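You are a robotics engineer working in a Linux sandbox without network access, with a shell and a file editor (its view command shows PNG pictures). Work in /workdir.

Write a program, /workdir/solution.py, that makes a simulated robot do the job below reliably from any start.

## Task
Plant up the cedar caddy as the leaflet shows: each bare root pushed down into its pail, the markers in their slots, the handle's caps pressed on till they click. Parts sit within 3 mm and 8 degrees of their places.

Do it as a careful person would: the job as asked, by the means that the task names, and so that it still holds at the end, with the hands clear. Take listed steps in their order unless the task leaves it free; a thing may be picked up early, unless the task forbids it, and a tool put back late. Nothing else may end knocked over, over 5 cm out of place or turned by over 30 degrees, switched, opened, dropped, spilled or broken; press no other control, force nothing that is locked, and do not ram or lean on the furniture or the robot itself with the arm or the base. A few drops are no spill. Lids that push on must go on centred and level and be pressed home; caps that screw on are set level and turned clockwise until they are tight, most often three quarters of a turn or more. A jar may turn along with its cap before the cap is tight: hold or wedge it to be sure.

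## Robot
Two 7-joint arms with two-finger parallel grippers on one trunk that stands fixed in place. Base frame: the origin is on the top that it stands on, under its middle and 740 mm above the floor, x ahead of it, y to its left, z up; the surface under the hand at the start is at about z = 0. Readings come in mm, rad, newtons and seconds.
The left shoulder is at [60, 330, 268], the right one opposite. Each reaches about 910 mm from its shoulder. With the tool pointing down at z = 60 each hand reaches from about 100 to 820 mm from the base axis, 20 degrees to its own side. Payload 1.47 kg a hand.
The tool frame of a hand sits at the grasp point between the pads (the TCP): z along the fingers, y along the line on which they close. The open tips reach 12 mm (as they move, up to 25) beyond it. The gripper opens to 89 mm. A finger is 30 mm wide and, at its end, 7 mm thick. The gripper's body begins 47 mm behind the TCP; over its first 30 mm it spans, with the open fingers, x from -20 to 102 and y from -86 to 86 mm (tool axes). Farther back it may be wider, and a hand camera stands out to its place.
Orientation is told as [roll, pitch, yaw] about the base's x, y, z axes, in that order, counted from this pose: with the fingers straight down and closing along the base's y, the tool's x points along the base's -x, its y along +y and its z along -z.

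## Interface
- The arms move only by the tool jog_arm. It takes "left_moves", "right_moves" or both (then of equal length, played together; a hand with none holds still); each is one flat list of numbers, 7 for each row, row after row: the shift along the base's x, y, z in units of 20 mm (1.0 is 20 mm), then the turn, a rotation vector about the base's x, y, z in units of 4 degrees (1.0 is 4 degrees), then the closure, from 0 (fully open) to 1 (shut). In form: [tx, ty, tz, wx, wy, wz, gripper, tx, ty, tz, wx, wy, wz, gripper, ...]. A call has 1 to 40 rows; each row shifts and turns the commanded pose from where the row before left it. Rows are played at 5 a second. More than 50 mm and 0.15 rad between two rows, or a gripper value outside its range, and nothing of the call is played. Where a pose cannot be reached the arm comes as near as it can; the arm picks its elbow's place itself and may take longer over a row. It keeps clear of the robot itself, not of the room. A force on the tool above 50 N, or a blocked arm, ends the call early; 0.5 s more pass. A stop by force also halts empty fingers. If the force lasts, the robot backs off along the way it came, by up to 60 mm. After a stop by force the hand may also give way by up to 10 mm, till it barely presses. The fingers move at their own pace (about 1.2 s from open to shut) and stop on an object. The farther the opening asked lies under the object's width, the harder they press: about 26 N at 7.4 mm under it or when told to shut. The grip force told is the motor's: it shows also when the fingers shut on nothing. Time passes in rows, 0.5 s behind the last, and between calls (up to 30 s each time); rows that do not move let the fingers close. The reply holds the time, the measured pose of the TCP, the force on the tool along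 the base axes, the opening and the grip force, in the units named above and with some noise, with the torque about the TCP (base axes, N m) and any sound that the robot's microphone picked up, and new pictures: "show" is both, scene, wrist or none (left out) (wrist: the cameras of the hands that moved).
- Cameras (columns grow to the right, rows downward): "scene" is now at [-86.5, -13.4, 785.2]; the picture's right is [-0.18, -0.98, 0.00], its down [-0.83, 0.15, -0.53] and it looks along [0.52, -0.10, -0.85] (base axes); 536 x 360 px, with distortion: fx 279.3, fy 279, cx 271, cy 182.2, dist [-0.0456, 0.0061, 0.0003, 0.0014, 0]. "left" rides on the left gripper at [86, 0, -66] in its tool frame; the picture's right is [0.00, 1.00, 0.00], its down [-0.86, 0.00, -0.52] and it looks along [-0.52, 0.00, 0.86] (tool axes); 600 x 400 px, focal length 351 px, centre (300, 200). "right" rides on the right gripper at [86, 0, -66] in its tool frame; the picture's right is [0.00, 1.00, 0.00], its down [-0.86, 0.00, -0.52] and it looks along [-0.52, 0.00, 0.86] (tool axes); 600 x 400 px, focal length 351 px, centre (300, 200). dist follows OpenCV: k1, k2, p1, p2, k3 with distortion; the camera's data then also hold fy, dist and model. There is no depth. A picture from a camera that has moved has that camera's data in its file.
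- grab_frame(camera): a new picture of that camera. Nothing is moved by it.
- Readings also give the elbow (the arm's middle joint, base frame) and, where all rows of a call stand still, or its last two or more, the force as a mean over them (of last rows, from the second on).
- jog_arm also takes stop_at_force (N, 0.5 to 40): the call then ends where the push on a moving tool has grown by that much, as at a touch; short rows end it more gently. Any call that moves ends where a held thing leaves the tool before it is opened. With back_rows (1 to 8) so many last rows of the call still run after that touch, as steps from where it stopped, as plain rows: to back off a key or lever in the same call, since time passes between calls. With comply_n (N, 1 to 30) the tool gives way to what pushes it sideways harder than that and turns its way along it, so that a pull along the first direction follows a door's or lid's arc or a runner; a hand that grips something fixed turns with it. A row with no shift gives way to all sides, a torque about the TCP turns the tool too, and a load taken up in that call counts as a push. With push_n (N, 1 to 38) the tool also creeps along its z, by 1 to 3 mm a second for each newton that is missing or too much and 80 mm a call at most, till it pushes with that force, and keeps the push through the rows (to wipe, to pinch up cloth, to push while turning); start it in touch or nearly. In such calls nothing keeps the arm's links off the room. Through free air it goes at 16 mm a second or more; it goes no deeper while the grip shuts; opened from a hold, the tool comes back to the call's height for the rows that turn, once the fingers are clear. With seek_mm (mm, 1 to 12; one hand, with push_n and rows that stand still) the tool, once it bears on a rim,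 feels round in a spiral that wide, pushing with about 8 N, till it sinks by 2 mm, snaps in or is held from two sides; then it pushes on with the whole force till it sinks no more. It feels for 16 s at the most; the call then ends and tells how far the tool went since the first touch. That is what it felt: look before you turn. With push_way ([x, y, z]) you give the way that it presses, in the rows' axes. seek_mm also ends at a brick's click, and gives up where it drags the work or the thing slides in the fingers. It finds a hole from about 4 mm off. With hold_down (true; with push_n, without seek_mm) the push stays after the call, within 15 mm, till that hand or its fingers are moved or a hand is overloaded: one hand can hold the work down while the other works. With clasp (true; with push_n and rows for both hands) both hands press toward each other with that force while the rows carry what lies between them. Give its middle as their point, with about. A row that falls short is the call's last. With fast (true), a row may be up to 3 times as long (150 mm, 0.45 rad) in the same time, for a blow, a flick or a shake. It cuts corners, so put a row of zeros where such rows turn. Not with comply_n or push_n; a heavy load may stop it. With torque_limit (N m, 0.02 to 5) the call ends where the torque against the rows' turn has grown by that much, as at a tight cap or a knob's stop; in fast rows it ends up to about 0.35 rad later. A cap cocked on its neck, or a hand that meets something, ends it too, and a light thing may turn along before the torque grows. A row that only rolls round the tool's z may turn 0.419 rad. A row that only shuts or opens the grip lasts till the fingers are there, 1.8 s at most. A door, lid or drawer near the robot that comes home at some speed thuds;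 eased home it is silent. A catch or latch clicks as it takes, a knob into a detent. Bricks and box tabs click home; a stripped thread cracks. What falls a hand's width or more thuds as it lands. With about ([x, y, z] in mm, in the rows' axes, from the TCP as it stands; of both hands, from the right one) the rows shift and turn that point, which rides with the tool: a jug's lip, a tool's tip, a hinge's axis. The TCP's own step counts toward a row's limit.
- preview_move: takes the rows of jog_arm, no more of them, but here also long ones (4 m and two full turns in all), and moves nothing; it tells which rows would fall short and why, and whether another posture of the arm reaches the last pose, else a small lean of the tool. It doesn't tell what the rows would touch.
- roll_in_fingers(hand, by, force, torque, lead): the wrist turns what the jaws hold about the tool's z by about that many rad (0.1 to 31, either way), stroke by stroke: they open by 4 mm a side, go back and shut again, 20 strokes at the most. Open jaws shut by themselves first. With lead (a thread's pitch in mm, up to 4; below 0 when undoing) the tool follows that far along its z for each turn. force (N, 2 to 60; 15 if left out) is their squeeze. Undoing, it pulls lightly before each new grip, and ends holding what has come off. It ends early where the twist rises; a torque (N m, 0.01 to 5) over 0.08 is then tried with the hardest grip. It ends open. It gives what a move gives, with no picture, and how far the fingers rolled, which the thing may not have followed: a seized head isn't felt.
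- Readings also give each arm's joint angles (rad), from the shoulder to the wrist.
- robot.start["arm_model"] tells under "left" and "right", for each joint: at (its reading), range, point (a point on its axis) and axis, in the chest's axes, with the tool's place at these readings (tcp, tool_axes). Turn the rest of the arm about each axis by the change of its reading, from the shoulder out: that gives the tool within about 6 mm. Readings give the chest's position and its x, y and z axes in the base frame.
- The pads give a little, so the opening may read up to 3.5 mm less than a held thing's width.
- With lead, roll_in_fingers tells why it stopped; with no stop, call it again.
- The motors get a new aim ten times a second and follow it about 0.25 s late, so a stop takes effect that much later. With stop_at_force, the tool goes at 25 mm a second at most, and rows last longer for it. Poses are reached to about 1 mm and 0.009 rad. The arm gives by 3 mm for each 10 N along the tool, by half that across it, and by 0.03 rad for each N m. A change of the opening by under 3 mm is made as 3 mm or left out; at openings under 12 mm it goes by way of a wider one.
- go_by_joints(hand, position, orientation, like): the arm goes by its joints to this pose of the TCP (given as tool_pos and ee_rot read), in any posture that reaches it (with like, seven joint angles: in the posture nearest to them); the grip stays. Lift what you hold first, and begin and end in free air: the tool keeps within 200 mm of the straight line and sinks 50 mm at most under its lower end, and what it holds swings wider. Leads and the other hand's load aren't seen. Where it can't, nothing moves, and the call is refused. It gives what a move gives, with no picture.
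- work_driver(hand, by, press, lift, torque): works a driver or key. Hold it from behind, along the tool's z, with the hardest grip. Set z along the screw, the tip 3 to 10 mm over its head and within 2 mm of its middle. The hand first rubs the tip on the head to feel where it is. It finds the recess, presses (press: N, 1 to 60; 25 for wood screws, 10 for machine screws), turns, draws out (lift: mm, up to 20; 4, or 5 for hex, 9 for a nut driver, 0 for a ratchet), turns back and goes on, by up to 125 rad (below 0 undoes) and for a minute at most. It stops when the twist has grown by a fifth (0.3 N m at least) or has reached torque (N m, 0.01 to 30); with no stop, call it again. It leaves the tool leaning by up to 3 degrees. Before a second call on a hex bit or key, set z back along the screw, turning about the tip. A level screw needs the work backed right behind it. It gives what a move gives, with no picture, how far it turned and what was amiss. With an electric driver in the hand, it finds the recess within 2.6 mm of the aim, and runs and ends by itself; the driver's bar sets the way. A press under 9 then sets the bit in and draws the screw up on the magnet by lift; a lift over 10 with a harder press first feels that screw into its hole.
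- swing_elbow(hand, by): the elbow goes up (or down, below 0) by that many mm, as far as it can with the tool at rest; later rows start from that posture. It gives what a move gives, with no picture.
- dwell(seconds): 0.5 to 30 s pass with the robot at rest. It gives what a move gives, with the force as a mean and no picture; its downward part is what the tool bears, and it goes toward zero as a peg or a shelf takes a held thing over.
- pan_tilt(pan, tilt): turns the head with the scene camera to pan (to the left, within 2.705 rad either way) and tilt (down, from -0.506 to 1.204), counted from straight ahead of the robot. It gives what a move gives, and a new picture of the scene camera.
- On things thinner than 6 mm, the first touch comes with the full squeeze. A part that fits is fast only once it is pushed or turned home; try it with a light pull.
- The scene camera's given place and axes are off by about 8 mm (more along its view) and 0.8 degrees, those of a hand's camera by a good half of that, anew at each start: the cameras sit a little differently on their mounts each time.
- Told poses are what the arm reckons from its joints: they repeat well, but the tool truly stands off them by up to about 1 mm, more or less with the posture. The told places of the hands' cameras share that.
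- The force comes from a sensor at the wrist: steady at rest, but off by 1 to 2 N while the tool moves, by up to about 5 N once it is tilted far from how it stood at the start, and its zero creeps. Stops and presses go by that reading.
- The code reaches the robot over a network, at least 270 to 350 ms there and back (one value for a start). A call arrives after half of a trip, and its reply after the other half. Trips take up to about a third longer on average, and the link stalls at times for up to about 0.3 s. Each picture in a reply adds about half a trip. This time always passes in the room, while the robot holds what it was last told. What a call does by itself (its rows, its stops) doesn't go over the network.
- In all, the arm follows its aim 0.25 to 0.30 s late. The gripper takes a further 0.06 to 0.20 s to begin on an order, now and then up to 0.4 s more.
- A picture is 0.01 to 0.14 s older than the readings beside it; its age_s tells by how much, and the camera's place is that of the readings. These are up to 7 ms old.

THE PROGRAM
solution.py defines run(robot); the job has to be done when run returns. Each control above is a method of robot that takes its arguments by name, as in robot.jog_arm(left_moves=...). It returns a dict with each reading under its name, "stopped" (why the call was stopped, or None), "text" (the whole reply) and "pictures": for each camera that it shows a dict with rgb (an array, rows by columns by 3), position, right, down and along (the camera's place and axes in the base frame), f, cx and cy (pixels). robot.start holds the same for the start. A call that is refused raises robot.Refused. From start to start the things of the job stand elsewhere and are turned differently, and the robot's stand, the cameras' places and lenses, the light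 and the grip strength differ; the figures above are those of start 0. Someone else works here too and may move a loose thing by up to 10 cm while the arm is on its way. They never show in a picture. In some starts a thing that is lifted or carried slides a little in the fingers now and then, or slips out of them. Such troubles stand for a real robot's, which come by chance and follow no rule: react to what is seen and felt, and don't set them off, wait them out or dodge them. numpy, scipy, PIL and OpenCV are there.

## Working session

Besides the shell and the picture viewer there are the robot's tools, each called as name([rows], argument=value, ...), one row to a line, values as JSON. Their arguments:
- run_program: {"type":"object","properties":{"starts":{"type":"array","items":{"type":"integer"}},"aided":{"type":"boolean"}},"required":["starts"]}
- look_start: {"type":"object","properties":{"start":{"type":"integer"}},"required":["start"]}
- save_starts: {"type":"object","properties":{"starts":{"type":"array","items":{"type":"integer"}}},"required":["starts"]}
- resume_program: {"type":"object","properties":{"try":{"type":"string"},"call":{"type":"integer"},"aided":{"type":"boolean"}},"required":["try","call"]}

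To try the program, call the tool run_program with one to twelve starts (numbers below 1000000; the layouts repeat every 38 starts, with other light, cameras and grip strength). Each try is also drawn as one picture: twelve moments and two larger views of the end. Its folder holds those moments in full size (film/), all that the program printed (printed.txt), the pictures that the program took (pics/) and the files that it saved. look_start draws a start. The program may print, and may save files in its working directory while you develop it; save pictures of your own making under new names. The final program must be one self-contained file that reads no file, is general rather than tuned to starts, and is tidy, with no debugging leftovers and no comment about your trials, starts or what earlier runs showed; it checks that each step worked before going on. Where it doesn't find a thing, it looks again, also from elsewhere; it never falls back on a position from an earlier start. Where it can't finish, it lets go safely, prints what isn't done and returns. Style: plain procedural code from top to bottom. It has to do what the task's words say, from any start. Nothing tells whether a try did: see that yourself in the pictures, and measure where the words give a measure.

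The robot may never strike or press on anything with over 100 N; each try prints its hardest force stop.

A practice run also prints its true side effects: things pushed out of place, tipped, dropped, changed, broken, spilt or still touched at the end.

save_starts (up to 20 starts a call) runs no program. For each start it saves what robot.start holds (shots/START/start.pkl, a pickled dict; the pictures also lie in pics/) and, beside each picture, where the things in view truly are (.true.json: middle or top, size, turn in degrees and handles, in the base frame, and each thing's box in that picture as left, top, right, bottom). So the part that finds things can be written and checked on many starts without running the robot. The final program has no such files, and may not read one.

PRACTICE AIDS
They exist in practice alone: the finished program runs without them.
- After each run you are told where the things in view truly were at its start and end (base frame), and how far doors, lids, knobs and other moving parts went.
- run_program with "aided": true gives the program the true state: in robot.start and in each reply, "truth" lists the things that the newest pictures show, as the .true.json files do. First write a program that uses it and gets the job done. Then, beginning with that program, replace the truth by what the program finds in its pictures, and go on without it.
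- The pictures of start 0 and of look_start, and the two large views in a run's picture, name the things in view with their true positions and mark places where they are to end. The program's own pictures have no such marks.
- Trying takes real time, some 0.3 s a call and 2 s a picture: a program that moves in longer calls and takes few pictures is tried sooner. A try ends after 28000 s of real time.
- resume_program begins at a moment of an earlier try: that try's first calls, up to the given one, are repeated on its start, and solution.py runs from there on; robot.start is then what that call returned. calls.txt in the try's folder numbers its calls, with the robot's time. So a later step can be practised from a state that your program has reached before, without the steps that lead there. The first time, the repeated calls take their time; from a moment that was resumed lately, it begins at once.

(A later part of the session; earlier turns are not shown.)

```bash
cd /workdir && cat src/d_find.py src/e_fit.py
```

```text
# ---------------------------------------------------------------- finding the loose parts

# Hue (degrees, from and to) and least strength of a colour, measured against the grey of the board.
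HUES = {"pale": (-122, -91, 0.24), "blue": (148, 195, 0.12), "red": (-24, 9, 0.42), "pink": (9, 55, 0.17),
        "cap": (-172, -122, 0.13), "soil": (-37, -10, 0.15), "collar": (-105, -62, 0.3)}
PAIL_TINTS = {"green": (-0.12, -0.26), "yellow": (0.19, -0.68), "white": (0.05, 0.0), "blue": (-0.25, 0.28)}


def tint(rgb):
    return np.log((rgb[..., [0, 2]] + 4) / (rgb[..., [1]] + 4))


def learn_grey(hand, pics):
    points = on_caddy([[x, y, MAT_Z] for x in (-85, -75, 75, 85, 140) for y in range(-140, 100, 8)])
    seen = [sample(pic["rgb"], project(pic, points))[visible(pic, points)] for pic in pics]
    state["grey"][hand] = np.median(tint(np.concatenate(seen)), 0)


def tints(pic):
    if "tint" not in pic:
        pic["tint"] = (tint(cv2.GaussianBlur(pic["rgb"], (0, 0), 0.8)) - state["grey"][pic["hand"]]).astype(np.float32)
    return pic["tint"]


def coloured(pic, name):
    start, end, least = HUES[name]
    a, b = tints(pic).transpose(2, 0, 1)
    usable = (pic["free"] > 0) & (pic["rgb"][..., :2].min(2) < 240)
    return (((np.degrees(np.arctan2(b, a)) - start) % 360 < end - start) & (np.hypot(a, b) > least) & usable).astype(np.float32)


def in_work_area(point):
    """On the table near the board, but neither on the caddy nor a print on the leaflet."""
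    x, y, _ = caddy_local(point)
    return point[0] > -10 and x < (176 if abs(y) < 215 else 300) and abs(y) < 600 and not (abs(x) < 58 and abs(y) < 162)


def behind_others(pic, point):
    """Whether the line of sight to a point passes through a pail, a marker or the other hand."""
    known = state["things"] + state["placed"]
    others = [(thing["at"] - 16 * UP, 33) for thing in known if thing["kind"] == "pail"]
    others += [(thing["at"], 23) for thing in known if thing["kind"] in ("marker", "rosette") and thing["at"][2] > 56]
    way = unit(point - pic["at"])
    return any(np.linalg.norm(np.cross(middle - pic["at"], way)) < radius for middle, radius in others + [(pic["other"], 110)])


def blobs(pic, name, z):
    """Patches of one colour: place at that height, area in square mm, pixel, and whether it is seen whole."""
    mask = cv2.morphologyEx(coloured(pic, name), cv2.MORPH_OPEN, np.ones((3, 3)))
    labels, count = ndimage.label(ndimage.binary_fill_holes(cv2.morphologyEx(mask, cv2.MORPH_CLOSE, np.ones((3, 3)))))
    inner = cv2.erode(pic["free"], np.ones((5, 5)), borderValue=0)
    at, axes, f = camera(pic)
    found = []
    for label in np.flatnonzero(np.bincount(labels.ravel())[1:] > 30) + 1:
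        rows, columns = np.nonzero(labels == label)
        pixel = np.array([columns.mean(), rows.mean()])
        point = at_height(pic, pixel, z)
        depth = (point - at) @ axes[:, 2]
        area = len(rows) * (depth / f) ** 2 * depth / np.linalg.norm(point - at)
        found.append({"at": point, "area": area, "pixel": pixel, "whole": inner[rows, columns].all(), "mask": labels == label})
    return found


def ring(radius, axes=np.eye(3), count=48):
    angles = np.arange(count) * 2 * np.pi / count
    return radius * (np.cos(angles)[:, None] * axes[:, 0] + np.sin(angles)[:, None] * axes[:, 1])


def dark_spots(pic, z, radius, least):
    """Small round holes anywhere in the picture, as places at that height with their clearness."""
    grid = plane_grid(at_height(pic, pic["middle"], z), 400, 1.0)
    pixels = project(pic, grid)
    flow = outflow(sample(pic["rgb"], pixels).mean(2), 1.0, 0.8, 0.05) * visible(pic, grid)
    score = cv2.filter2D(flow, -1, stencil((radius,), 1.0))
    peaks = (score > least) & (score == ndimage.maximum_filter(score, 9))
    return [(point, value) for point, value in zip(grid[peaks], score[peaks]) if in_work_area(point)]


def sight_pails(pic):
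    soil, found = coloured(pic, "soil"), []
    for hole, clear in dark_spots(pic, 48.0, 4.5, 0.35):
        around = project(pic, hole + np.concatenate([ring(radius, count=16) for radius in (9, 13, 17)]))
        share = sample(soil, around).mean()
        if share > 0.5 and sample(pic["rgb"], project(pic, hole + ring(1.5, count=6))).mean() < 0.75 * sample(pic["rgb"], around).mean():
            found.append({"kind": "pail", "colour": None, "at": hole, "weight": clear * share})
    return found


def sight_rosettes(pic):
    return [{"kind": "rosette", "colour": colour, "at": blob["at"], "weight": min(blob["area"] / 600, 1.0)}
            for colour in ("pale", "blue", "red", "pink") for blob in blobs(pic, colour, 35.0)
            if 200 < blob["area"] < 1900 and in_work_area(blob["at"]) and not behind_others(pic, blob["at"])]


def sight_caps(pic):
    return [{"kind": "cap", "colour": "cap", "at": blob["at"], "weight": min(blob["area"] / 350, 1.0)}
            for blob in blobs(pic, "cap", 15.0)
            if 130 < blob["area"] < 750 and in_work_area(blob["at"]) and not behind_others(pic, blob["at"])]


def gather(pics, sight):
    """Merges what several pictures show into one list, the surest first."""
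    groups = []
    for pic in pics:
        for seen in sight(pic):
            slant = np.linalg.norm(unit(seen["at"] - pic["at"])[:2])
            seen.update(weight=seen["weight"] * (1.2 - slant), pic=pic)
            near = [group for group in groups if group[0]["colour"] == seen["colour"]
                    and np.linalg.norm(group[0]["at"] - seen["at"]) < (20 if seen["kind"] == "cap" else 42)]
            if near:
                near[0].append(seen)
            else:
                groups.append([seen])
    merged = [dict(group[0], weight=sum(seen["weight"] for seen in group), pics=[seen["pic"] for seen in group], axis=UP,
                   at=np.average([seen["at"] for seen in group], 0, [seen["weight"] ** 2 for seen in group])) for group in groups]
    return sorted(merged, key=lambda thing: -thing["weight"])


def sight_bar(pics):
    """Two holes 300 mm apart with a pale batten between them."""
    holes = [(point, clear, pic) for pic in pics for point, clear in dark_spots(pic, 22.0, 4.5, 0.75)]
    best = (0.3, None)
    for i, (a, clear_a, pic_a) in enumerate(holes):
        for b, clear_b, pic_b in holes[:i]:
            if abs(np.linalg.norm(a - b) - 300) < 22:
                score = min(clear_a, clear_b, batten(pic_a, a, b), batten(pic_b, b, a)) + 0.2 * (clear_a + clear_b)
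                if score > best[0] and min(batten(pic_a, a, b), batten(pic_b, b, a)) > 0.25:
                    best = score, {"kind": "bar", "colour": "bar", "at": (a + b) / 2, "axis": UP, "ends": np.array([a, b]), "weight": score}
    return best[1]


def batten(pic, hole, toward):
    """How clearly a pale strip as wide as the bar runs from a hole toward a point."""
    way = unit(toward - hole)
    side = np.cross(UP, way)
    points = hole + np.arange(10, 130, 3.0)[:, None, None] * way + np.arange(-20, 20.1, 1.0)[:, None] * side
    seen = visible(pic, points).all(1)
    if seen.sum() < 8:
        return 0.0
    pixels = project(pic, points[seen])
    a, b = sample(tints(pic), pixels)[:, 16:25].mean(1).T
    wooden = np.mean((b < -0.01) & (a > -0.08) & (a < 0.3))
    light = np.log(sample(pic["rgb"], pixels).mean(2) + 4)
    steps = np.tanh((light[:, 3:] - light[:, :-3]) / 0.15).mean(0)
    return wooden * min(steps[3:13].max(), -steps[-13:-3].min()) * np.exp(-np.abs(light[:, 16:25].std(1)).mean() / 0.15)


# ---------------------------------------------------------------- fitting the parts' shapes

# A turned shape has a profile of (height, radius), a flat one a clockwise polygon and a thickness.
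# Circles are (x, height, radius, the side they are seen from).
PAIL = {"profile": [(-42.5, 0), (-42.5, 21.7), (7.5, 27.0), (7.5, 0)], "circles": [(0, 0, 4.6, 1)]}
CAP = {"profile": [(-11, 0), (-11, 11), (5, 11), (8, 9.6), (10, 6.5), (11, 0)], "circles": [(0, -11, 4.1, -1)]}
ROOT = {"profile": [(0, 0), (0, 2.2), (3, 3.2), (18, 3.2), (18.5, 6), (21.5, 7.5), (24, 7)], "circles": []}
PEG = {"profile": [(-27, 0), (-27, 4), (-1, 4), (0, 3.2), (0, 0)], "circles": [(0, 0, 3.2, 1)]}
PEG_IN_BAR = {"profile": [(-12, 0), (-12, 4.3), (-11, 4), (-1, 4), (0, 3.2), (0, 0)], "circles": [(0, 0, 3.2, 1)]}
MARKER = {"polygon": [(-20, 12), (20, 12), (20, -12), (6, -12), (6, -50), (-6, -50), (-6, -12), (-20, -12)], "thick": 3, "circles": []}
BAR = {"polygon": [(-162, 11), (162, 11), (162, -11), (-162, -11)], "thick": 14, "circles": [(x, 7, 4.5, 1) for x in (-150, 150)]}
CROWN = 37.2


def edges(pic):
    """How clearly an edge runs across each pixel, as xx, xy and yy parts: sharp, and spread out."""
    if "edges" not in pic:
        smooth, mean = cv2.GaussianBlur(pic["rgb"], (0, 0), 0.7), cv2.GaussianBlur(pic["rgb"], (0, 0), 1.5) + 12
        mix = np.float32([[0.33, 1.5, 0], [0.33, -1.5, -1.5], [0.33, 0, 1.5]])
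        dy, dx = [(slope / mean) @ mix for slope in np.gradient(smooth, axis=(0, 1))]
        parts = np.stack([(dx * dx).sum(2), (dx * dy).sum(2), (dy * dy).sum(2)], 2)
        parts *= (pic["free"] / (cv2.GaussianBlur(parts[..., 0] + parts[..., 2], (0, 0), 2.0) + 0.04 ** 2))[..., None]
        pic["edges"] = parts, cv2.GaussianBlur(parts, (0, 0), 1.8)
    return pic["edges"]


def outline(pic, shape, at, axes):
    """Short pieces of the shape's outline that this picture shows: their middles in its own axes, and their runs in pixels."""
    eye, around = (pic["at"] - at) @ axes, ring(1.0, count=40)
    lines = [(x, 0, z) + radius * around[np.arange(41) % 40] for x, z, radius, side in shape["circles"] if side * unit(eye - (x, 0, z))[2] > 0.15]
    corners = np.array(shape.get("polygon", []), float)
    for a, b in zip(corners, np.roll(corners, -1, 0)):
        top = np.sign(eye[2]) * shape["thick"] / 2
        for z in (top, -top) if (a[1] - b[1], b[0] - a[0]) @ (eye[:2] - a) > 0 else (top,):
            lines.append(np.linspace((*a, z), (*b, z), 2 + int(np.linalg.norm(b - a) / 3)))
    ends = [np.stack([line[:-1], line[1:]], 1) for line in lines]
    if "profile" in shape:
        corners = np.array(shape["profile"], float)
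        profile = np.concatenate([np.linspace(a, b, 1 + int(abs(b[0] - a[0]) / 2.5), False) for a, b in zip(corners, corners[1:])] + [corners[-1:]])
        nodes = profile[:, :1, None] * UP + profile[:, 1:, None] * around
        beside = np.roll(nodes, -1, 1)
        front = (np.cross(beside[1:] - nodes[:-1], nodes[1:] - beside[:-1]) * (eye - nodes[1:])).sum(2) > 0
        ends += [np.stack([nodes[:-1], nodes[1:]], 2)[front != np.roll(front, 1, 1)], np.stack([nodes, beside], 2)[1:-1][front[1:] != front[:-1]]]
    ends = np.concatenate(ends)
    shown = visible(pic, at + ends.mean(1) @ axes.T) | (np.arange(len(ends)) == 0)
    return ends[shown].mean(1), np.diff(project(pic, at + ends[shown] @ axes.T), axis=1)[:, 0]


def match(pic, shape, at, axes, places, turned, spread=0):
    """For many poses near one pose: the outline's length that lies on edges, and its whole length in view."""
    points, runs = outline(pic, shape, at, axes)
    pixels = project(pic, places[:, None] + points @ turned.transpose(0, 2, 1))
    xx, xy, yy = sample(edges(pic)[spread], pixels, cv2.BORDER_CONSTANT).transpose(2, 0, 1)
    across = xx * runs[:, 1] ** 2 - 2 * xy * runs[:, 0] * runs[:, 1] + yy * runs[:, 0] ** 2
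    return np.sqrt(np.maximum(across, 0)).sum(1) / 1.4, np.linalg.norm(runs, axis=1).sum() + 5


def climb(score, start, spread, rounds=12, count=200):
    """A random search that narrows round its best tries; score(mean, tries, round) rates them all at once."""
    random, mean, cover = np.random.default_rng(1), np.array(start, float), np.diag(np.square(spread))
    for turn in range(rounds):
        tries = np.vstack([mean, random.multivariate_normal(mean, cover, count)])
        values = score(mean, tries, turn)
        best = tries[np.argsort(-values)[:count // 10]]
        cover = 0.3 * cover + 0.7 * (best - (mean + best.mean(0)) / 2).T @ (best - (mean + best.mean(0)) / 2) / len(best)
        mean = best.mean(0)
    return mean, values.max()


def tilted(axes, tilts):
    """These axes, turned about themselves by rotation vectors in degrees."""
    return axes @ rotation(np.radians(tilts))


def fit_pose(pics, shape, at, axes, spread_mm, spread_deg, rounds=12, count=200):
    """Place and axes at which a shape's outline best lies on the edges of all pictures, and how well."""
    def score(mean, tries, turn):
        found = [match(pic, shape, mean[:3], tilted(axes, mean[3:]), tries[:, :3], tilted(axes, tries[:, 3:]), turn < 3) for pic in pics]
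        return sum(on_edges for on_edges, _ in found) / sum(length for _, length in found)

    best, value = climb(score, [*at, 0, 0, 0], [*(spread_mm * np.ones(3)), *(spread_deg * np.ones(3))], rounds, count)
    return best[:3], tilted(axes, best[3:]), value


def fit_shape(pics, shape, at, axis, spread_mm, spread_deg, rounds=12, count=200):
    """The same for a turned shape, which has only one axis that matters."""
    at, axes, value = fit_pose(pics, shape, at, swing(UP, axis), spread_mm, np.array([spread_deg, spread_deg, 0]), rounds, count)
    return at, axes[:, 2], value


def direction(azimuth, tilt):
    azimuth, tilt = np.radians([azimuth, tilt])
    return np.array([np.cos(azimuth) * np.sin(tilt), np.sin(azimuth) * np.sin(tilt), np.cos(tilt)])


def nearest_blobs(pics, colour, at, least):
    """In each picture the patch of this colour that lies nearest to a place, and the middle that they agree on."""
    seen = []
    for pic in pics:
        near = [blob for blob in blobs(pic, colour, at[2]) if blob["area"] > least and np.linalg.norm(blob["at"] - at) < 32]
        if near:
            seen.append((pic, max(near, key=lambda blob: blob["area"])))
    if len(seen) < 2:
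        return seen, None
    middle, miss = triangulate([pic for pic, _ in seen], [blob["pixel"] for _, blob in seen])
    return seen, middle if miss < 7 else None


def pail_tint(pics, hole, axis):
    """The colour of those parts of the inner and outer wall that face a camera and are not overexposed."""
    outward, values = ring(1.0, swing(UP, axis)), []
    for pic in pics:
        facing_camera = outward @ unit(pic["at"] - hole)
        points = np.concatenate([(hole + 4 * axis + 25.6 * outward)[facing_camera < -0.2], hole + 7.5 * axis + 26.2 * outward,
                                 (hole - 6 * axis + 25.5 * outward)[facing_camera > 0.3]])
        pixels = project(pic, points)
        values += list(sample(tints(pic), pixels)[visible(pic, points)[:len(points)] & (sample(pic["rgb"], pixels)[:, :2].min(1) < 235)])
    return np.median(values, 0) if len(values) > 10 else np.zeros(2)


def fit_pail(pics, at):
    """The mouth of the hole in the soil, the pail's axis and its colour."""
    fits = [fit_shape(pics, PAIL, at + UP * up, UP, 3, 7) for up in (-5, 3)]
    hole, axis, clear = fit_shape(pics, PAIL, *max(fits, key=lambda fit: fit[2])[:2], 1, 5)
    seen = pail_tint(pics, hole, axis)
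    colour = min(PAIL_TINTS, key=lambda name: np.linalg.norm(seen - PAIL_TINTS[name]))
    return {"kind": "pail", "colour": colour, "at": hole, "axis": axis, "clear": clear} if clear > 0.55 else None


def fit_cap(pics, at):
    """The cap's middle and its axis, from the bore to the dome."""
    seen, middle = nearest_blobs(pics, "cap", at, 100)
    if middle is None:
        return None
    pics = [pic for pic, _ in seen]
    axes = [UP] + [direction(azimuth, tilt) for azimuth in range(0, 360, 30) for tilt in (35, 90, 125)] + [-UP]
    rough = sorted((fit_shape(pics, CAP, middle, axis, 1, 5, 4, 60) for axis in axes), key=lambda fit: -fit[2])
    fits = [fit_shape(pics, CAP, place, axis, 1, 6) for place, axis, _ in rough[:4]] + [fit_shape(pics, CAP, middle, UP, 1.5, 0.01)]
    middle, axis, clear = max(fits, key=lambda fit: fit[2] + 0.03 * (fit[1][2] > 0.9999))
    return {"kind": "cap", "colour": "cap", "at": middle, "axis": axis, "clear": clear} if clear > 0.55 else None


def masked(pic, colour):
    if colour not in pic:
        pic[colour] = cv2.GaussianBlur(coloured(pic, colour), (0, 0), 1.0)
    return pic[colour]


def rosette_match(pic, colour, middle, axes, middles, turned, spread):
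    """Rates poses of a rosette: root and collar by their edges, the collar by its colour, the crown as a flat bowl."""
    def share(name, points):
        return sample(masked(pic, name), project(pic, middles[:, None] + points @ turned.transpose(0, 2, 1))).mean(1)

    on_edges, length = match(pic, ROOT, middle - CROWN * axes[:, 2], axes, middles - CROWN * turned[:, :, 2], turned, spread)
    hidden = share(colour, np.linspace(2 - CROWN, 16 - CROWN, 6)[:, None] * UP)
    inside = share(colour, np.concatenate([ring(14, count=12), ring(7, count=6) - 7 * UP, ring(5, count=4) + 4 * UP]))
    outside = share(colour, np.concatenate([ring(15, count=10) - 13 * UP, ring(14, count=10) + 11 * UP]))
    return on_edges / length * (1 - hidden) + 0.25 * share("collar", (21 - CROWN) * UP + ring(4.0, count=8)) + inside - outside


def fit_root(pics, colour, middle, axis, spread_mm, penalty, rounds=12, count=200):
    """The middle of the crown and the axis from root to crown; penalty(middles, axes) keeps them within reason."""
    axes = swing(UP, axis)

    def score(mean, tries, turn):
        turned, now = tilted(axes, tries[:, 3:]), tilted(axes, mean[3:])
        values = [rosette_match(pic, colour, mean[:3], now, tries[:, :3], turned, turn < 3) for pic in pics]
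        return np.mean(values, 0) - penalty(tries[:, :3], turned[:, :, 2])

    best, value = climb(score, [*middle, 0, 0, 0], [spread_mm] * 3 + [8, 8, 0], rounds, count)
    return best[:3], tilted(axes, best[3:])[:, 2], value


def fit_rosette(pics, at, colour):
    """The middle of the crown, the axis from the root to there, and points of the crown at its widest."""
    seen, centre = nearest_blobs(pics, colour, at, 200)
    if centre is None or not 5 < centre[2] < 95:
        return None

    def lying(middles, axes):
        tips = middles - CROWN * axes
        afloat = tips[:, 2] - np.clip(tips[:, 2], ground(tips) + 1.5, np.maximum(ground(tips), ground(tips + 9 * axes)) + 4.5)
        return (np.linalg.norm(middles - centre - 1.5 * axes, axis=1) / 9) ** 2 + (afloat / 6) ** 2

    middle, axis, clear, pics = centre, UP, 1.0, [pic for pic, _ in seen]
    if centre[2] < 31:
        axes = [direction(azimuth, 69) for azimuth in range(0, 360, 20)]
        rough = sorted((fit_root(pics, colour, centre + 1.5 * axis, axis, 1.2, lying, 4, 80) for axis in axes), key=lambda fit: -fit[2])
        middle, axis, clear = max((fit_root(pics, colour, *fit[:2], 1.2, lying) for fit in rough[:3]), key=lambda fit: fit[2])
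    tip = middle - CROWN * axis
    disc = np.concatenate([plane_grid(tip + h * axis, 27, 0.5, swing(UP, axis)).reshape(-1, 3) for h in (CROWN - 1, CROWN + 1, CROWN + 3)])
    disc = disc[np.linalg.norm(np.cross(disc - tip, axis), axis=1) < (27 if axis[2] > 0.9 else 23)]
    shares = [sample(blob["mask"].astype(np.float32), project(pic, disc[None]))[0] for pic, blob in seen]
    leaves = disc[np.min(shares, 0) > 0.5]
    if clear < 0.85 or len(leaves) < 500:
        return None
    return {"kind": "rosette", "colour": colour, "at": middle, "axis": axis, "clear": clear, "leaves": leaves}
```

```bash
cd /workdir && cat src/f_plan.py src/g_look.py src/h_pails.py
```

```text
# ---------------------------------------------------------------- keeping the hand clear

# Fixed things in the caddy's frame: middle x, y, half length, half width, rounding, top.
BOARD = (0, 0, 165, 400, 0, MAT_Z - 4)
STAND = (10, -267.5, 85, 82.5, 0, 36)
FIXTURES = ([BOARD, STAND, (0, 0, 50, 158, 0, DECK_Z - 3), (110, 238.5, 12, 133.5, 0, 22)]
            + [column for side in (-1, 1) for column in (
                (0, 152 * side, 50, 6, 0, 48), (10, 150 * side, 14, 8, 0, 132), (10, 150 * side, 0, 0, 5, 159),
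                (46, 154 * side, 13, 13, 0, 16), (-46, 154 * side, 13, 13, 0, 16), (-115, 90 * side, 20, 5, 0, 16))])


def box(x, y, z, step):
    """Points on the faces of a box, given by its three spans."""
    ticks = [np.linspace(a, b, 2 + int(abs(b - a) / step)) for a, b in (x, y, z)]
    points = np.stack(np.meshgrid(*ticks, indexing="ij"), -1).reshape(-1, 3)
    return points[np.any([np.isin(points[:, i], span) for i, span in enumerate((x, y, z))], 0)]


def hand_points(gap):
    """Points on the outside of the hand, in the tool's axes."""
    tip, half = tip_reach(gap), gap / 2
    knuckle = np.linspace([0, half + 13, tip - 41], [0, 52.4 + 0.38 * gap, -31 - 0.35 * gap], 7)
    finger = np.concatenate([box((-16, 16), (half, half + 7), (tip - 42, tip), 8), box((-9, 9), (half + 7, half + 13), (tip - 42, tip - 8), 9)]
                            + [knuckle + (x, 0, -up) for x in (-14, 0, 14) for up in (0, 14)])
    bracket = np.linspace([76, 0, -80], [36, 0, -108], 6)
    return np.concatenate([finger, finger * (1, -1, 1), box((-22, 22), (-52, 52), (-60, -45), 11), box((-30, 30), (-52, 52), (-80, -62), 11),
                           box((-38, 38), (-52, 52), (-180, -85), 14), box((-57, -34), (-16, 16), (-117, -81), 8),
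                           box((76, 108), (-14, 14), (-96, -60), 9), bracket + (0, 12, 0), bracket - (0, 12, 0)])


def grip_points(grip):
    shut = hand_points(grip["shut"])
    return np.concatenate([hand_points(grip["open"]), shut[shut[:, 2] > 10]])


def columns_of(thing):
    """A loose or placed part as upright columns: middle x, y, half length, half width, rounding, top, turn."""
    at, axis = thing["at"], thing["axis"]
    if thing["kind"] == "bar":
        way = thing["ends"][1] - thing["ends"][0]
        return [(*at[:2], 162, 11, 0, thing["ends"][:, 2].max(), np.arctan2(way[1], way[0]))]
    if thing["kind"] == "marker":
        return [(*at[:2], 2, 20, 0, at[2] + 12, state["caddy"][2])]
    rough = 0 if "clear" in thing else 4
    if thing["kind"] == "pail":
        return [(*(at + h * axis)[:2], 0, 0, radius + rough, (at + h * axis)[2] + radius * np.linalg.norm(axis[:2]), 0)
                for h, radius in ((7.5, 27.5), (-40, 22))]
    if thing["kind"] == "rosette":
        return [(*at[:2], 0, 0, 22 + rough, at[2] + 10 + 12 * np.linalg.norm(axis[:2]) + 2 * rough, 0), (*(at - 28 * axis)[:2], 0, 0, 10, 18, 0)]
    return [(*at[:2], 0, 0, 12 + rough, at[2] + 12 + rough, 0)]


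def obstacles(near, without=None):
    """The columns round a place, but for the part that stands at another place."""
    columns = [(*on_caddy((x, y, 0))[:2], *rest, state["caddy"][2]) for x, y, *rest in FIXTURES]
    columns += [(*shoulder, 0, 0, radius, top, 0) for shoulder in SHOULDER.values() for radius, top in ((63, 15), (48, 400))]
    for thing in state["things"] + state["placed"]:
        if without is None or thing["kind"] != without["kind"] or np.linalg.norm(thing["at"] - without["at"]) > 20:
            columns += columns_of(thing)
    columns = np.array(columns, np.float32)
    return columns[distances(np.float32([[near[0], near[1], 0]]), columns)[0] < 190]


def distances(points, columns):
    x, y, half_x, half_y, rounding, top, turn = columns.T
    dx, dy = points[:, :1] - x, points[:, 1:2] - y
    u, v = np.abs(dx * np.cos(turn) + dy * np.sin(turn)) - half_x, np.abs(dy * np.cos(turn) - dx * np.sin(turn)) - half_y
    aside, above = np.hypot(np.maximum(u, 0), np.maximum(v, 0)) + np.minimum(np.maximum(u, v), 0) - rounding, points[:, 2:] - top
    return np.hypot(np.maximum(aside, 0), np.maximum(above, 0)) + np.minimum(np.maximum(aside, above), 0)


def clearance(points, columns):
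    """The least distance to the columns, the table and the leaflet; the surfaces that parts rest on count as 4 mm lower."""
    x, y, z = caddy_local(points).T
    leaflet = np.max([0.584 * z - 0.812 * (x - 173), np.abs(y) - 214, z - 272], 0)
    low = points[z < max(190, z.min() + 1)].astype(np.float32)
    return float(min(distances(low, columns).min(), z.min() + 4, leaflet.min()))


def tool_poses(hand, grip, at, axis, columns, turns=range(0, 360, 10), way=None, closing=None):
    """The poses at which a grip has its part at this place and axis, with their costs, the best first.

    A grip gives the part's point and axis in the tool's axes, and the openings before and after closing.
    Turns about the axis count from the given line of closing, or else from the pose that leans least.
    """
    base = swing(FINGERS_DOWN @ grip["axis"], axis) @ FINGERS_DOWN
    now, wanted = np.cross(axis, (base[:, 2], -UP) if closing is None else (base[:, 1], closing))
    if min(np.linalg.norm(now), np.linalg.norm(wanted)) > 0.02:
        base = rotation(np.arctan2(np.cross(now, wanted) @ axis, now @ wanted) * axis) @ base
    points = grip_points(grip)
    options = []
    for turn in turns:
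        R = rotation(np.radians(turn) * axis) @ base
        p = at - R @ grip["point"]
        wrist, slant = np.degrees(polar(hand, p, R)[3]), angle(R[:, 2], -UP)
        if 12 < wrist < 348 and slant < 56:
            back = -R[:, 2] if way is None else way
            room = clearance(p + points @ R.T, columns)
            if room > 1.5:
                room = min(room, *(clearance(p + far * back + points @ R.T, columns) for far in (20, 45)))
            reach = np.linalg.norm((p - 150 * R[:, 2])[:2] - SHOULDER[hand])
            cost = 40 / max(min(room, 14), 0.1) + slant / 20 + (abs(wrist - 180) / 130) ** 2 + max(240 - reach, reach - 720, 0) / 15
            if room > 1.5:
                options.append({"p": p, "R": R, "room": room, "cost": cost + grip["cost"], "grip": grip, "back": back})
    return sorted(options, key=lambda option: option["cost"])


def first_reachable(hand, options, tries=12):
    """The cheapest of the options that the arm can go to; those like a failed one are passed over."""
    failed = []
    for option in sorted(options, key=lambda option: option["cost"]):
        if len(failed) < tries and all(np.linalg.norm(rotvec(option["R"] @ R.T)) > 0.3 for R in failed):
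            if reachable(hand, [(option["p"] + 60 * option["back"], option["R"]), (option["p"], option["R"])]):
                return option
            failed.append(option["R"])
    return None


def leaning_grip(lean, depth, shut, wide, beyond=0.0, across=0.0, cost=0.0):
    """The pads meet the part at this depth behind the tips and this far across them; its point lies beyond, on its axis."""
    axis = rotation([0, np.radians(lean), 0]) @ -UP
    return {"axis": axis, "point": np.array([across, 0, tip_reach(shut) - depth]) - beyond * axis, "shut": shut, "open": wide,
            "lean": lean, "cost": cost}


def paired(picks, places):
    """The ways to take a part, each with the cost of the best way to put it down in that grip."""
    return [dict(pick, cost=pick["cost"] + places[0]["cost"]) for pick in picks] if places else []


# ---------------------------------------------------------------- looking round

class GiveUp(Exception):
    pass


def survey_places(hand, again):
    """Camera places (x, y, z, yaw, pitch) from which a hand sees its half of the table."""
    side = 1 if hand == "left" else -1
    x, y, _ = state["caddy"]
    if again:
        return [(x + 150, y + 400 * side, 360, 180 + 20 * side, 20), (x + 170, y + 150 * side, 380, 180, 28),
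                (x - 20, y + 440 * side, 360, 180, 20), (330, 480 * side, 380, 180 + 25 * side, 0), (310, 200 * side, 370, 180 - 30 * side, 5),
                (280, -30 * side, 370, 180, 5)]
    return [(x + 90, y + 370 * side, 400, 180, 25), (x + 120, y + 170 * side, 400, 180, 25),
            (400, 420 * side, 390, 180, 0), (330, 90 * side, 390, 180 - 25 * side, 10)]


def note_things(pics):
    """Lists the loose parts that the pictures show; of each kind only as many as are still wanted, the surest."""
    def wanted(kind, count):
        return count - sum(thing["kind"] == kind for thing in state["placed"])

    state["things"] = [thing for thing in state["things"] if thing["kind"] == "marker"]
    sightings = {kind: lambda pic, sight=sight: [seen for seen in sight(pic) if not ruled_out(seen)]
                 for kind, sight in SIGHT.items()}
    state["things"] += gather(pics, sightings["pail"])[:wanted("pail", 4)]
    rosettes = gather(pics, sightings["rosette"])
    for colour in ROSETTES:
        if not any(thing["colour"] == colour and thing["kind"] == "rosette" for thing in state["placed"]):
            state["things"] += [thing for thing in rosettes if thing["colour"] == colour][:1]
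    state["things"] += gather(pics, sightings["cap"])[:wanted("cap", 2)]
    bar = sight_bar(pics) if wanted("bar", 1) else None
    state["things"] += [bar] if bar else []


def ruled_out(seen):
    return any(seen["kind"] == kind and np.linalg.norm(seen["at"][:2] - at[:2]) < 20 for kind, at in state["not_there"])


def survey(again=False):
    pics = []
    for hand in sorted(HANDS, key=lambda hand: abs(pose(hand)[0][1])):
        park(other(hand))
        pics += [view_from(hand, place, yaw, pitch) for *place, yaw, pitch in survey_places(hand, again)]
    state["views"] = pics + (state["views"] if again else [])
    note_things(state["views"])


def find_caddy():
    """Finds the caddy, fits both hand cameras' mountings on it, and lists the parts round it."""
    park("left")
    for place in ((400, -60, 480), (430, -220, 470), (430, 120, 470), (520, -60, 480)):
        state["caddy"] = search_caddy(view_from("right", place, 200, 25))
        if state["caddy"] is not None:
            break
    else:
        raise GiveUp("the caddy was not found")
    state["views"] = []
    for hand in ("right", "left"):
        park(other(hand))
        pics, middle = [], on_caddy((0, 0, DECK_Z))
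        bearing = np.degrees(polar(hand, middle, FINGERS_DOWN)[0])
        for wrist, pitch, height, along, across in ((180, 22, 360, 0.15, 0), (270, 22, 270, 0.15, 0), (320, 10, 290, 0.35, 0.1),
                                                    (90, 22, 270, 0.15, 0), (40, 10, 290, 0.35, -0.1)):
            place = middle + height * (UP + facing(bearing + wrist)[:, :2] @ (along, across))
            pics.append(view_from(hand, place, bearing + wrist, pitch))
        pics += [view_from(hand, middle + (40, aside, 270), 180, 22) for aside in (110, -110)]
        if not calibrate(hand, pics):
            raise GiveUp("the caddy's holes and slots could not be measured")
        learn_grey(hand, pics)
        state["views"] += pics[:1] + pics[-2:] + [view_from(hand, place, yaw, pitch) for *place, yaw, pitch in survey_places(hand, False)]


def close_view(hand, target, further, aside):
    """A picture of a place from the far side, from where the hand stays off the robot's own body."""
    y = target[1] + 290 * aside
    least = max([x + np.sqrt(max(radius ** 2 - (y - middle) ** 2, 0)) for x, middle, radius in ((60, 330, 225), (60, -330, 225), (0, 0, 185))])
    x = max(target[0] + 15, least + 80) + further
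    return view_from(hand, (x, y, 305), 180, np.clip(26 - np.degrees(np.arctan2(x - target[0], 290)), -8, 18))


def look_closely(hand, thing):
    """Measures a loose part from three sides; follows it if it has been moved. None if it is not there."""
    at, kind = thing["at"], thing["kind"]
    for _ in range(3):
        pics = [close_view(hand, at, further, aside) for further, aside in ((0, 0.4), (100, 0), (0, -0.4))]
        seen = [found for found in gather(pics, SIGHT[kind]) if np.linalg.norm(found["at"] - at) < 130 and found["weight"] > 0.4
                and (kind == "pail" or found["colour"] == thing["colour"]) and not is_another(found, thing)]
        for found in sorted(seen, key=lambda found: np.linalg.norm(found["at"] - at))[:3]:
            fit = FIT[kind](pics, found)
            if fit:
                break
        else:
            return None
        thing.update(fit)
        if np.linalg.norm(fit["at"][:2] - at[:2]) < 45:
            add_neighbours(pics, thing)
            return thing
        at = fit["at"]
    return None


def is_another(seen, thing):
    return any(known is not thing and known["kind"] == seen["kind"] and np.linalg.norm(known["at"][:2] - seen["at"][:2]) < 20
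               for known in state["things"])


def add_neighbours(pics, thing):
    """Measures the listed parts that stand near this one, so that the hand can pass them closely."""
    for near in state["things"]:
        if near is not thing and near["kind"] in FIT and np.linalg.norm(near["at"] - thing["at"]) < 110:
            fit = FIT[near["kind"]](pics, near)
            if fit and np.linalg.norm(fit["at"][:2] - near["at"][:2]) < 20:
                near.update(fit)


def next_thing(kind, colour=None):
    """A loose part of this kind from the list; where there is none, the table is looked over again."""
    for again in (False, True, None):
        for thing in state["things"]:
            if thing["kind"] == kind and colour in (None, thing["colour"]):
                return thing
        if again is not None:
            survey(again)
    raise GiveUp(f"a {colour + ' ' if colour else ''}{kind} was not found")


def forget(thing, for_good=False):
    state["things"] = [known for known in state["things"] if known is not thing]
    if for_good:
        state["not_there"].append((thing["kind"], thing["at"]))


def still_there(hand, thing):
    """A last look before the fingers go down."""
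    if thing["kind"] == "marker":
        return True
    pic = take_picture(hand)
    if thing["kind"] == "rosette":
        leaves = thing["leaves"][::7]
        DEBUG(hand, "there", sample(masked(pic, thing["colour"]), project(pic, leaves))[visible(pic, leaves)].mean())
        return (sample(masked(pic, thing["colour"]), project(pic, leaves)) > 0.4).sum() >= 0.7 * visible(pic, leaves).sum()
    shape = {"pail": PAIL, "cap": CAP, "bar": BAR}[thing["kind"]]
    place, _, clear = fit_pose([pic], shape, thing["at"], thing.get("axes", swing(UP, thing["axis"])), 1, 0.2, 6, 80)
    DEBUG(hand, "there", clear, place - thing["at"])
    return clear > 0.4 and np.linalg.norm(np.cross(place - thing["at"], unit(place - pic["at"]))) < 3.5


def reach_for(hand, option, thing, limit=6):
    """Brings the open fingers round a part; False if it has been moved or something is in the way."""
    p, R, back = option["p"], option["R"], option["back"]
    set_gap(hand, option["grip"]["open"], still=0)
    if not travel(hand, p + 62 * back, R) or not play(hand, [(p + 50 * back, R), (p + 45 * back, R)], still=2):
        return False
    error = p + 45 * back - pose(hand)[0]
    if still_there(hand, thing) and lower(hand, p + error, R, limit):
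        return True
    play(hand, [(p + 62 * back, R)])
    return False


def in_tool(pic, hand):
    """The picture with its camera placed in a hand's tool axes, for measuring what that hand holds."""
    p, R = pose(hand)
    return dict(pic, at=(pic["at"] - p) @ R, axes=R.T @ pic["axes"])


def side_views(hand, p, R, grip, target):
    """Two pictures of a target under the held part, from either side of a pose and with the hand turned as there."""
    aside, behind = unit(R[:, 1] * (1, 1, 0)), unit(R[:, 0] * (1, 1, 0))
    points, columns = hand_points(grip["shut"]) @ R.T, obstacles(target)
    for up, back in ((45, 0), (60, 10), (75, 25), (90, 45), (115, 70)):
        middle = p + up * UP + back * behind * (grip["lean"] > 20)
        if min(clearance(middle + far * aside + points, columns) for far in (-35, -17, 0, 17, 35)) > 8:
            break
    pics = []
    travel(hand, middle, R, still=0)
    for far in (-35, 35):
        play(hand, [(middle + far * aside, R)], step=25, still=2)
        pics.append(take_picture(hand))
    play(hand, [(middle, R), (p + up * UP, R)], step=25)
    return pics


def press_on(hand, top, without, sink, most, step):
    """Presses a part down with the shut fingertips; gives the height of its top under that force."""
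    options = [option for lean in (0, 12, -12) for option in
               tool_poses(hand, leaning_grip(lean, 0, 0, 0, cost=abs(lean) / 3), top, UP, obstacles(top, without), way=UP)]
    option = first_reachable(hand, options)
    if not option:
        raise GiveUp("there is no room to press a part home")
    p, R = option["p"], option["R"]
    state["aim"][hand] = pose(hand)
    shift(hand, 25 * UP)
    set_gap(hand, 0)
    travel(hand, p + (sink + 25) * UP, R)
    settle(hand, p + (sink + 6) * UP, R, tolerance=0.8)
    lower(hand, state["aim"][hand][0] - (sink + 3) * UP, R, 2.5)
    shift(hand, 2 * UP)
    load = push_down(hand, p[2] - 4, most, step)
    height = top[2] + pose(hand)[0][2] - p[2]
    DEBUG(hand, "pressed", height - top[2], load, option["room"], state["heard"][-30:])
    shift(hand, 40 * UP, step=10)
    return height


def holding(hand, least):
    return reading(hand, "finger_gap") > least and reading(hand, "finger_force") > 1.0


SIGHT = {"pail": sight_pails, "rosette": sight_rosettes, "cap": sight_caps}
FIT = {"pail": lambda pics, seen: fit_pail(pics, seen["at"]), "cap": lambda pics, seen: fit_cap(pics, seen["at"]),
       "rosette": lambda pics, seen: fit_rosette(pics, seen["at"], seen["colour"])}


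def look_round():
    find_caddy()
    state["things"] = [{"kind": "marker", "colour": None, "at": on_caddy(place), "axis": UP} for place in RACK_PLACES]
    note_things(state["views"])
    DEBUG("left", state["caddy"], [(t["kind"][:3], t["colour"], t["at"][:2].round(), t.get("weight", 0)) for t in state["things"][4:]])


# ---------------------------------------------------------------- step 1: the pails

def pail_place(colour):
    return on_caddy((PAIL_X, PLACES_Y[PAILS.index(colour)], SOIL_Z))


def plan_pail(hand, pail):
    """A grip by the rim that leaves the hand room both where the pail stands and at its hole."""
    seat, options = pail_place(pail["colour"]), []
    for lean in (0, 12, -12, 22, -22):
        grip = leaning_grip(lean, 18 - 0.27 * abs(lean), 54, 68, beyond=7.5)
        options += paired(tool_poses(hand, grip, pail["at"], pail["axis"], obstacles(pail["at"], pail)),
                          tool_poses(hand, grip, seat, UP, obstacles(seat, pail), way=UP))
    return first_reachable(hand, options)


def measure_pail(hand, grip):
    """Where the held pail is in the tool's axes; the pads fix it sideways."""
    play(hand, [], still=2)
    pic = in_tool(take_picture(hand), hand)
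    point, axis, clear = fit_shape([pic], PAIL, grip["point"], grip["axis"], 2.5, 6)
    return dict(grip, point=point * (1, 0, 1), axis=unit(axis * (1, 0, 1))) if clear > 0.45 else grip


def lower_pail(hand, grip, colour):
    """Lets the held pail down into its hole; False if it would not go in."""
    for _ in range(3):
        seat = pail_place(colour)
        grip = measure_pail(hand, grip)
        place = first_reachable(hand, tool_poses(hand, grip, seat, UP, obstacles(seat), way=UP))
        if not place or not travel(hand, place["p"] + 60 * UP, place["R"]) or not holding(hand, 40):
            return False
        p, R = place["p"], place["R"]
        error = settle(hand, p + 38 * UP, R, grip["point"], 0.7)
        lower(hand, state["aim"][hand][0] + error - 37 * UP, R, 4)
        DEBUG(hand, "pail down", pose(hand)[0] - p, place["room"], grip["point"], grip["axis"])
        if pose(hand)[0][2] - p[2] < 9:
            return True
        play(hand, [(p + 60 * UP, R)])
    return False


def is_seated(hand, colour):
    """Only an upright pail sinks deep enough for the hole in its soil to be at its place."""
    pics = [view_from(hand, pail_place(colour) + (30, aside, 240), 180, 20) for aside in (-80, 80)]
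    follow_caddy(pics)
    hole = find_mark(pics, pail_place(colour), (4.5,), 9)
    DEBUG(hand, "seated", hole is not None and hole - pail_place(colour))
    return hole is not None and np.linalg.norm(hole[:2] - pail_place(colour)[:2]) < 3 and hole[2] < SOIL_Z + 4


def seat_pails():
    hand = "left"
    for _ in range(12):
        if sum(thing["kind"] == "pail" for thing in state["placed"]) == 4:
            return
        pail = next_thing("pail")
        park(other(hand))
        if not look_closely(hand, pail):
            forget(pail, True)
            continue
        pick = plan_pail(hand, pail)
        if not pick:
            raise GiveUp(f"there is no room to take the {pail['colour']} pail")
        DEBUG(hand, "pail", pail["colour"], pail["at"], pick["room"], pick["grip"]["lean"])
        if not reach_for(hand, pick, pail):
            DEBUG(hand, "not reached")
            continue
        set_gap(hand, 48)
        shift(hand, 70 * UP, step=20)
        if holding(hand, 40):
            forget(pail)
            if not lower_pail(hand, pick["grip"], pail["colour"]) and holding(hand, 40):
                raise GiveUp(f"the {pail['colour']} pail does not go into its hole")
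        set_gap(hand, 68)
        shift(hand, 50 * UP, step=20)
        if is_seated(hand, pail["colour"]):
            state["placed"].append(dict(pail, at=pail_place(pail["colour"]), axis=UP))
    raise GiveUp("the pails could not all be seated")
```

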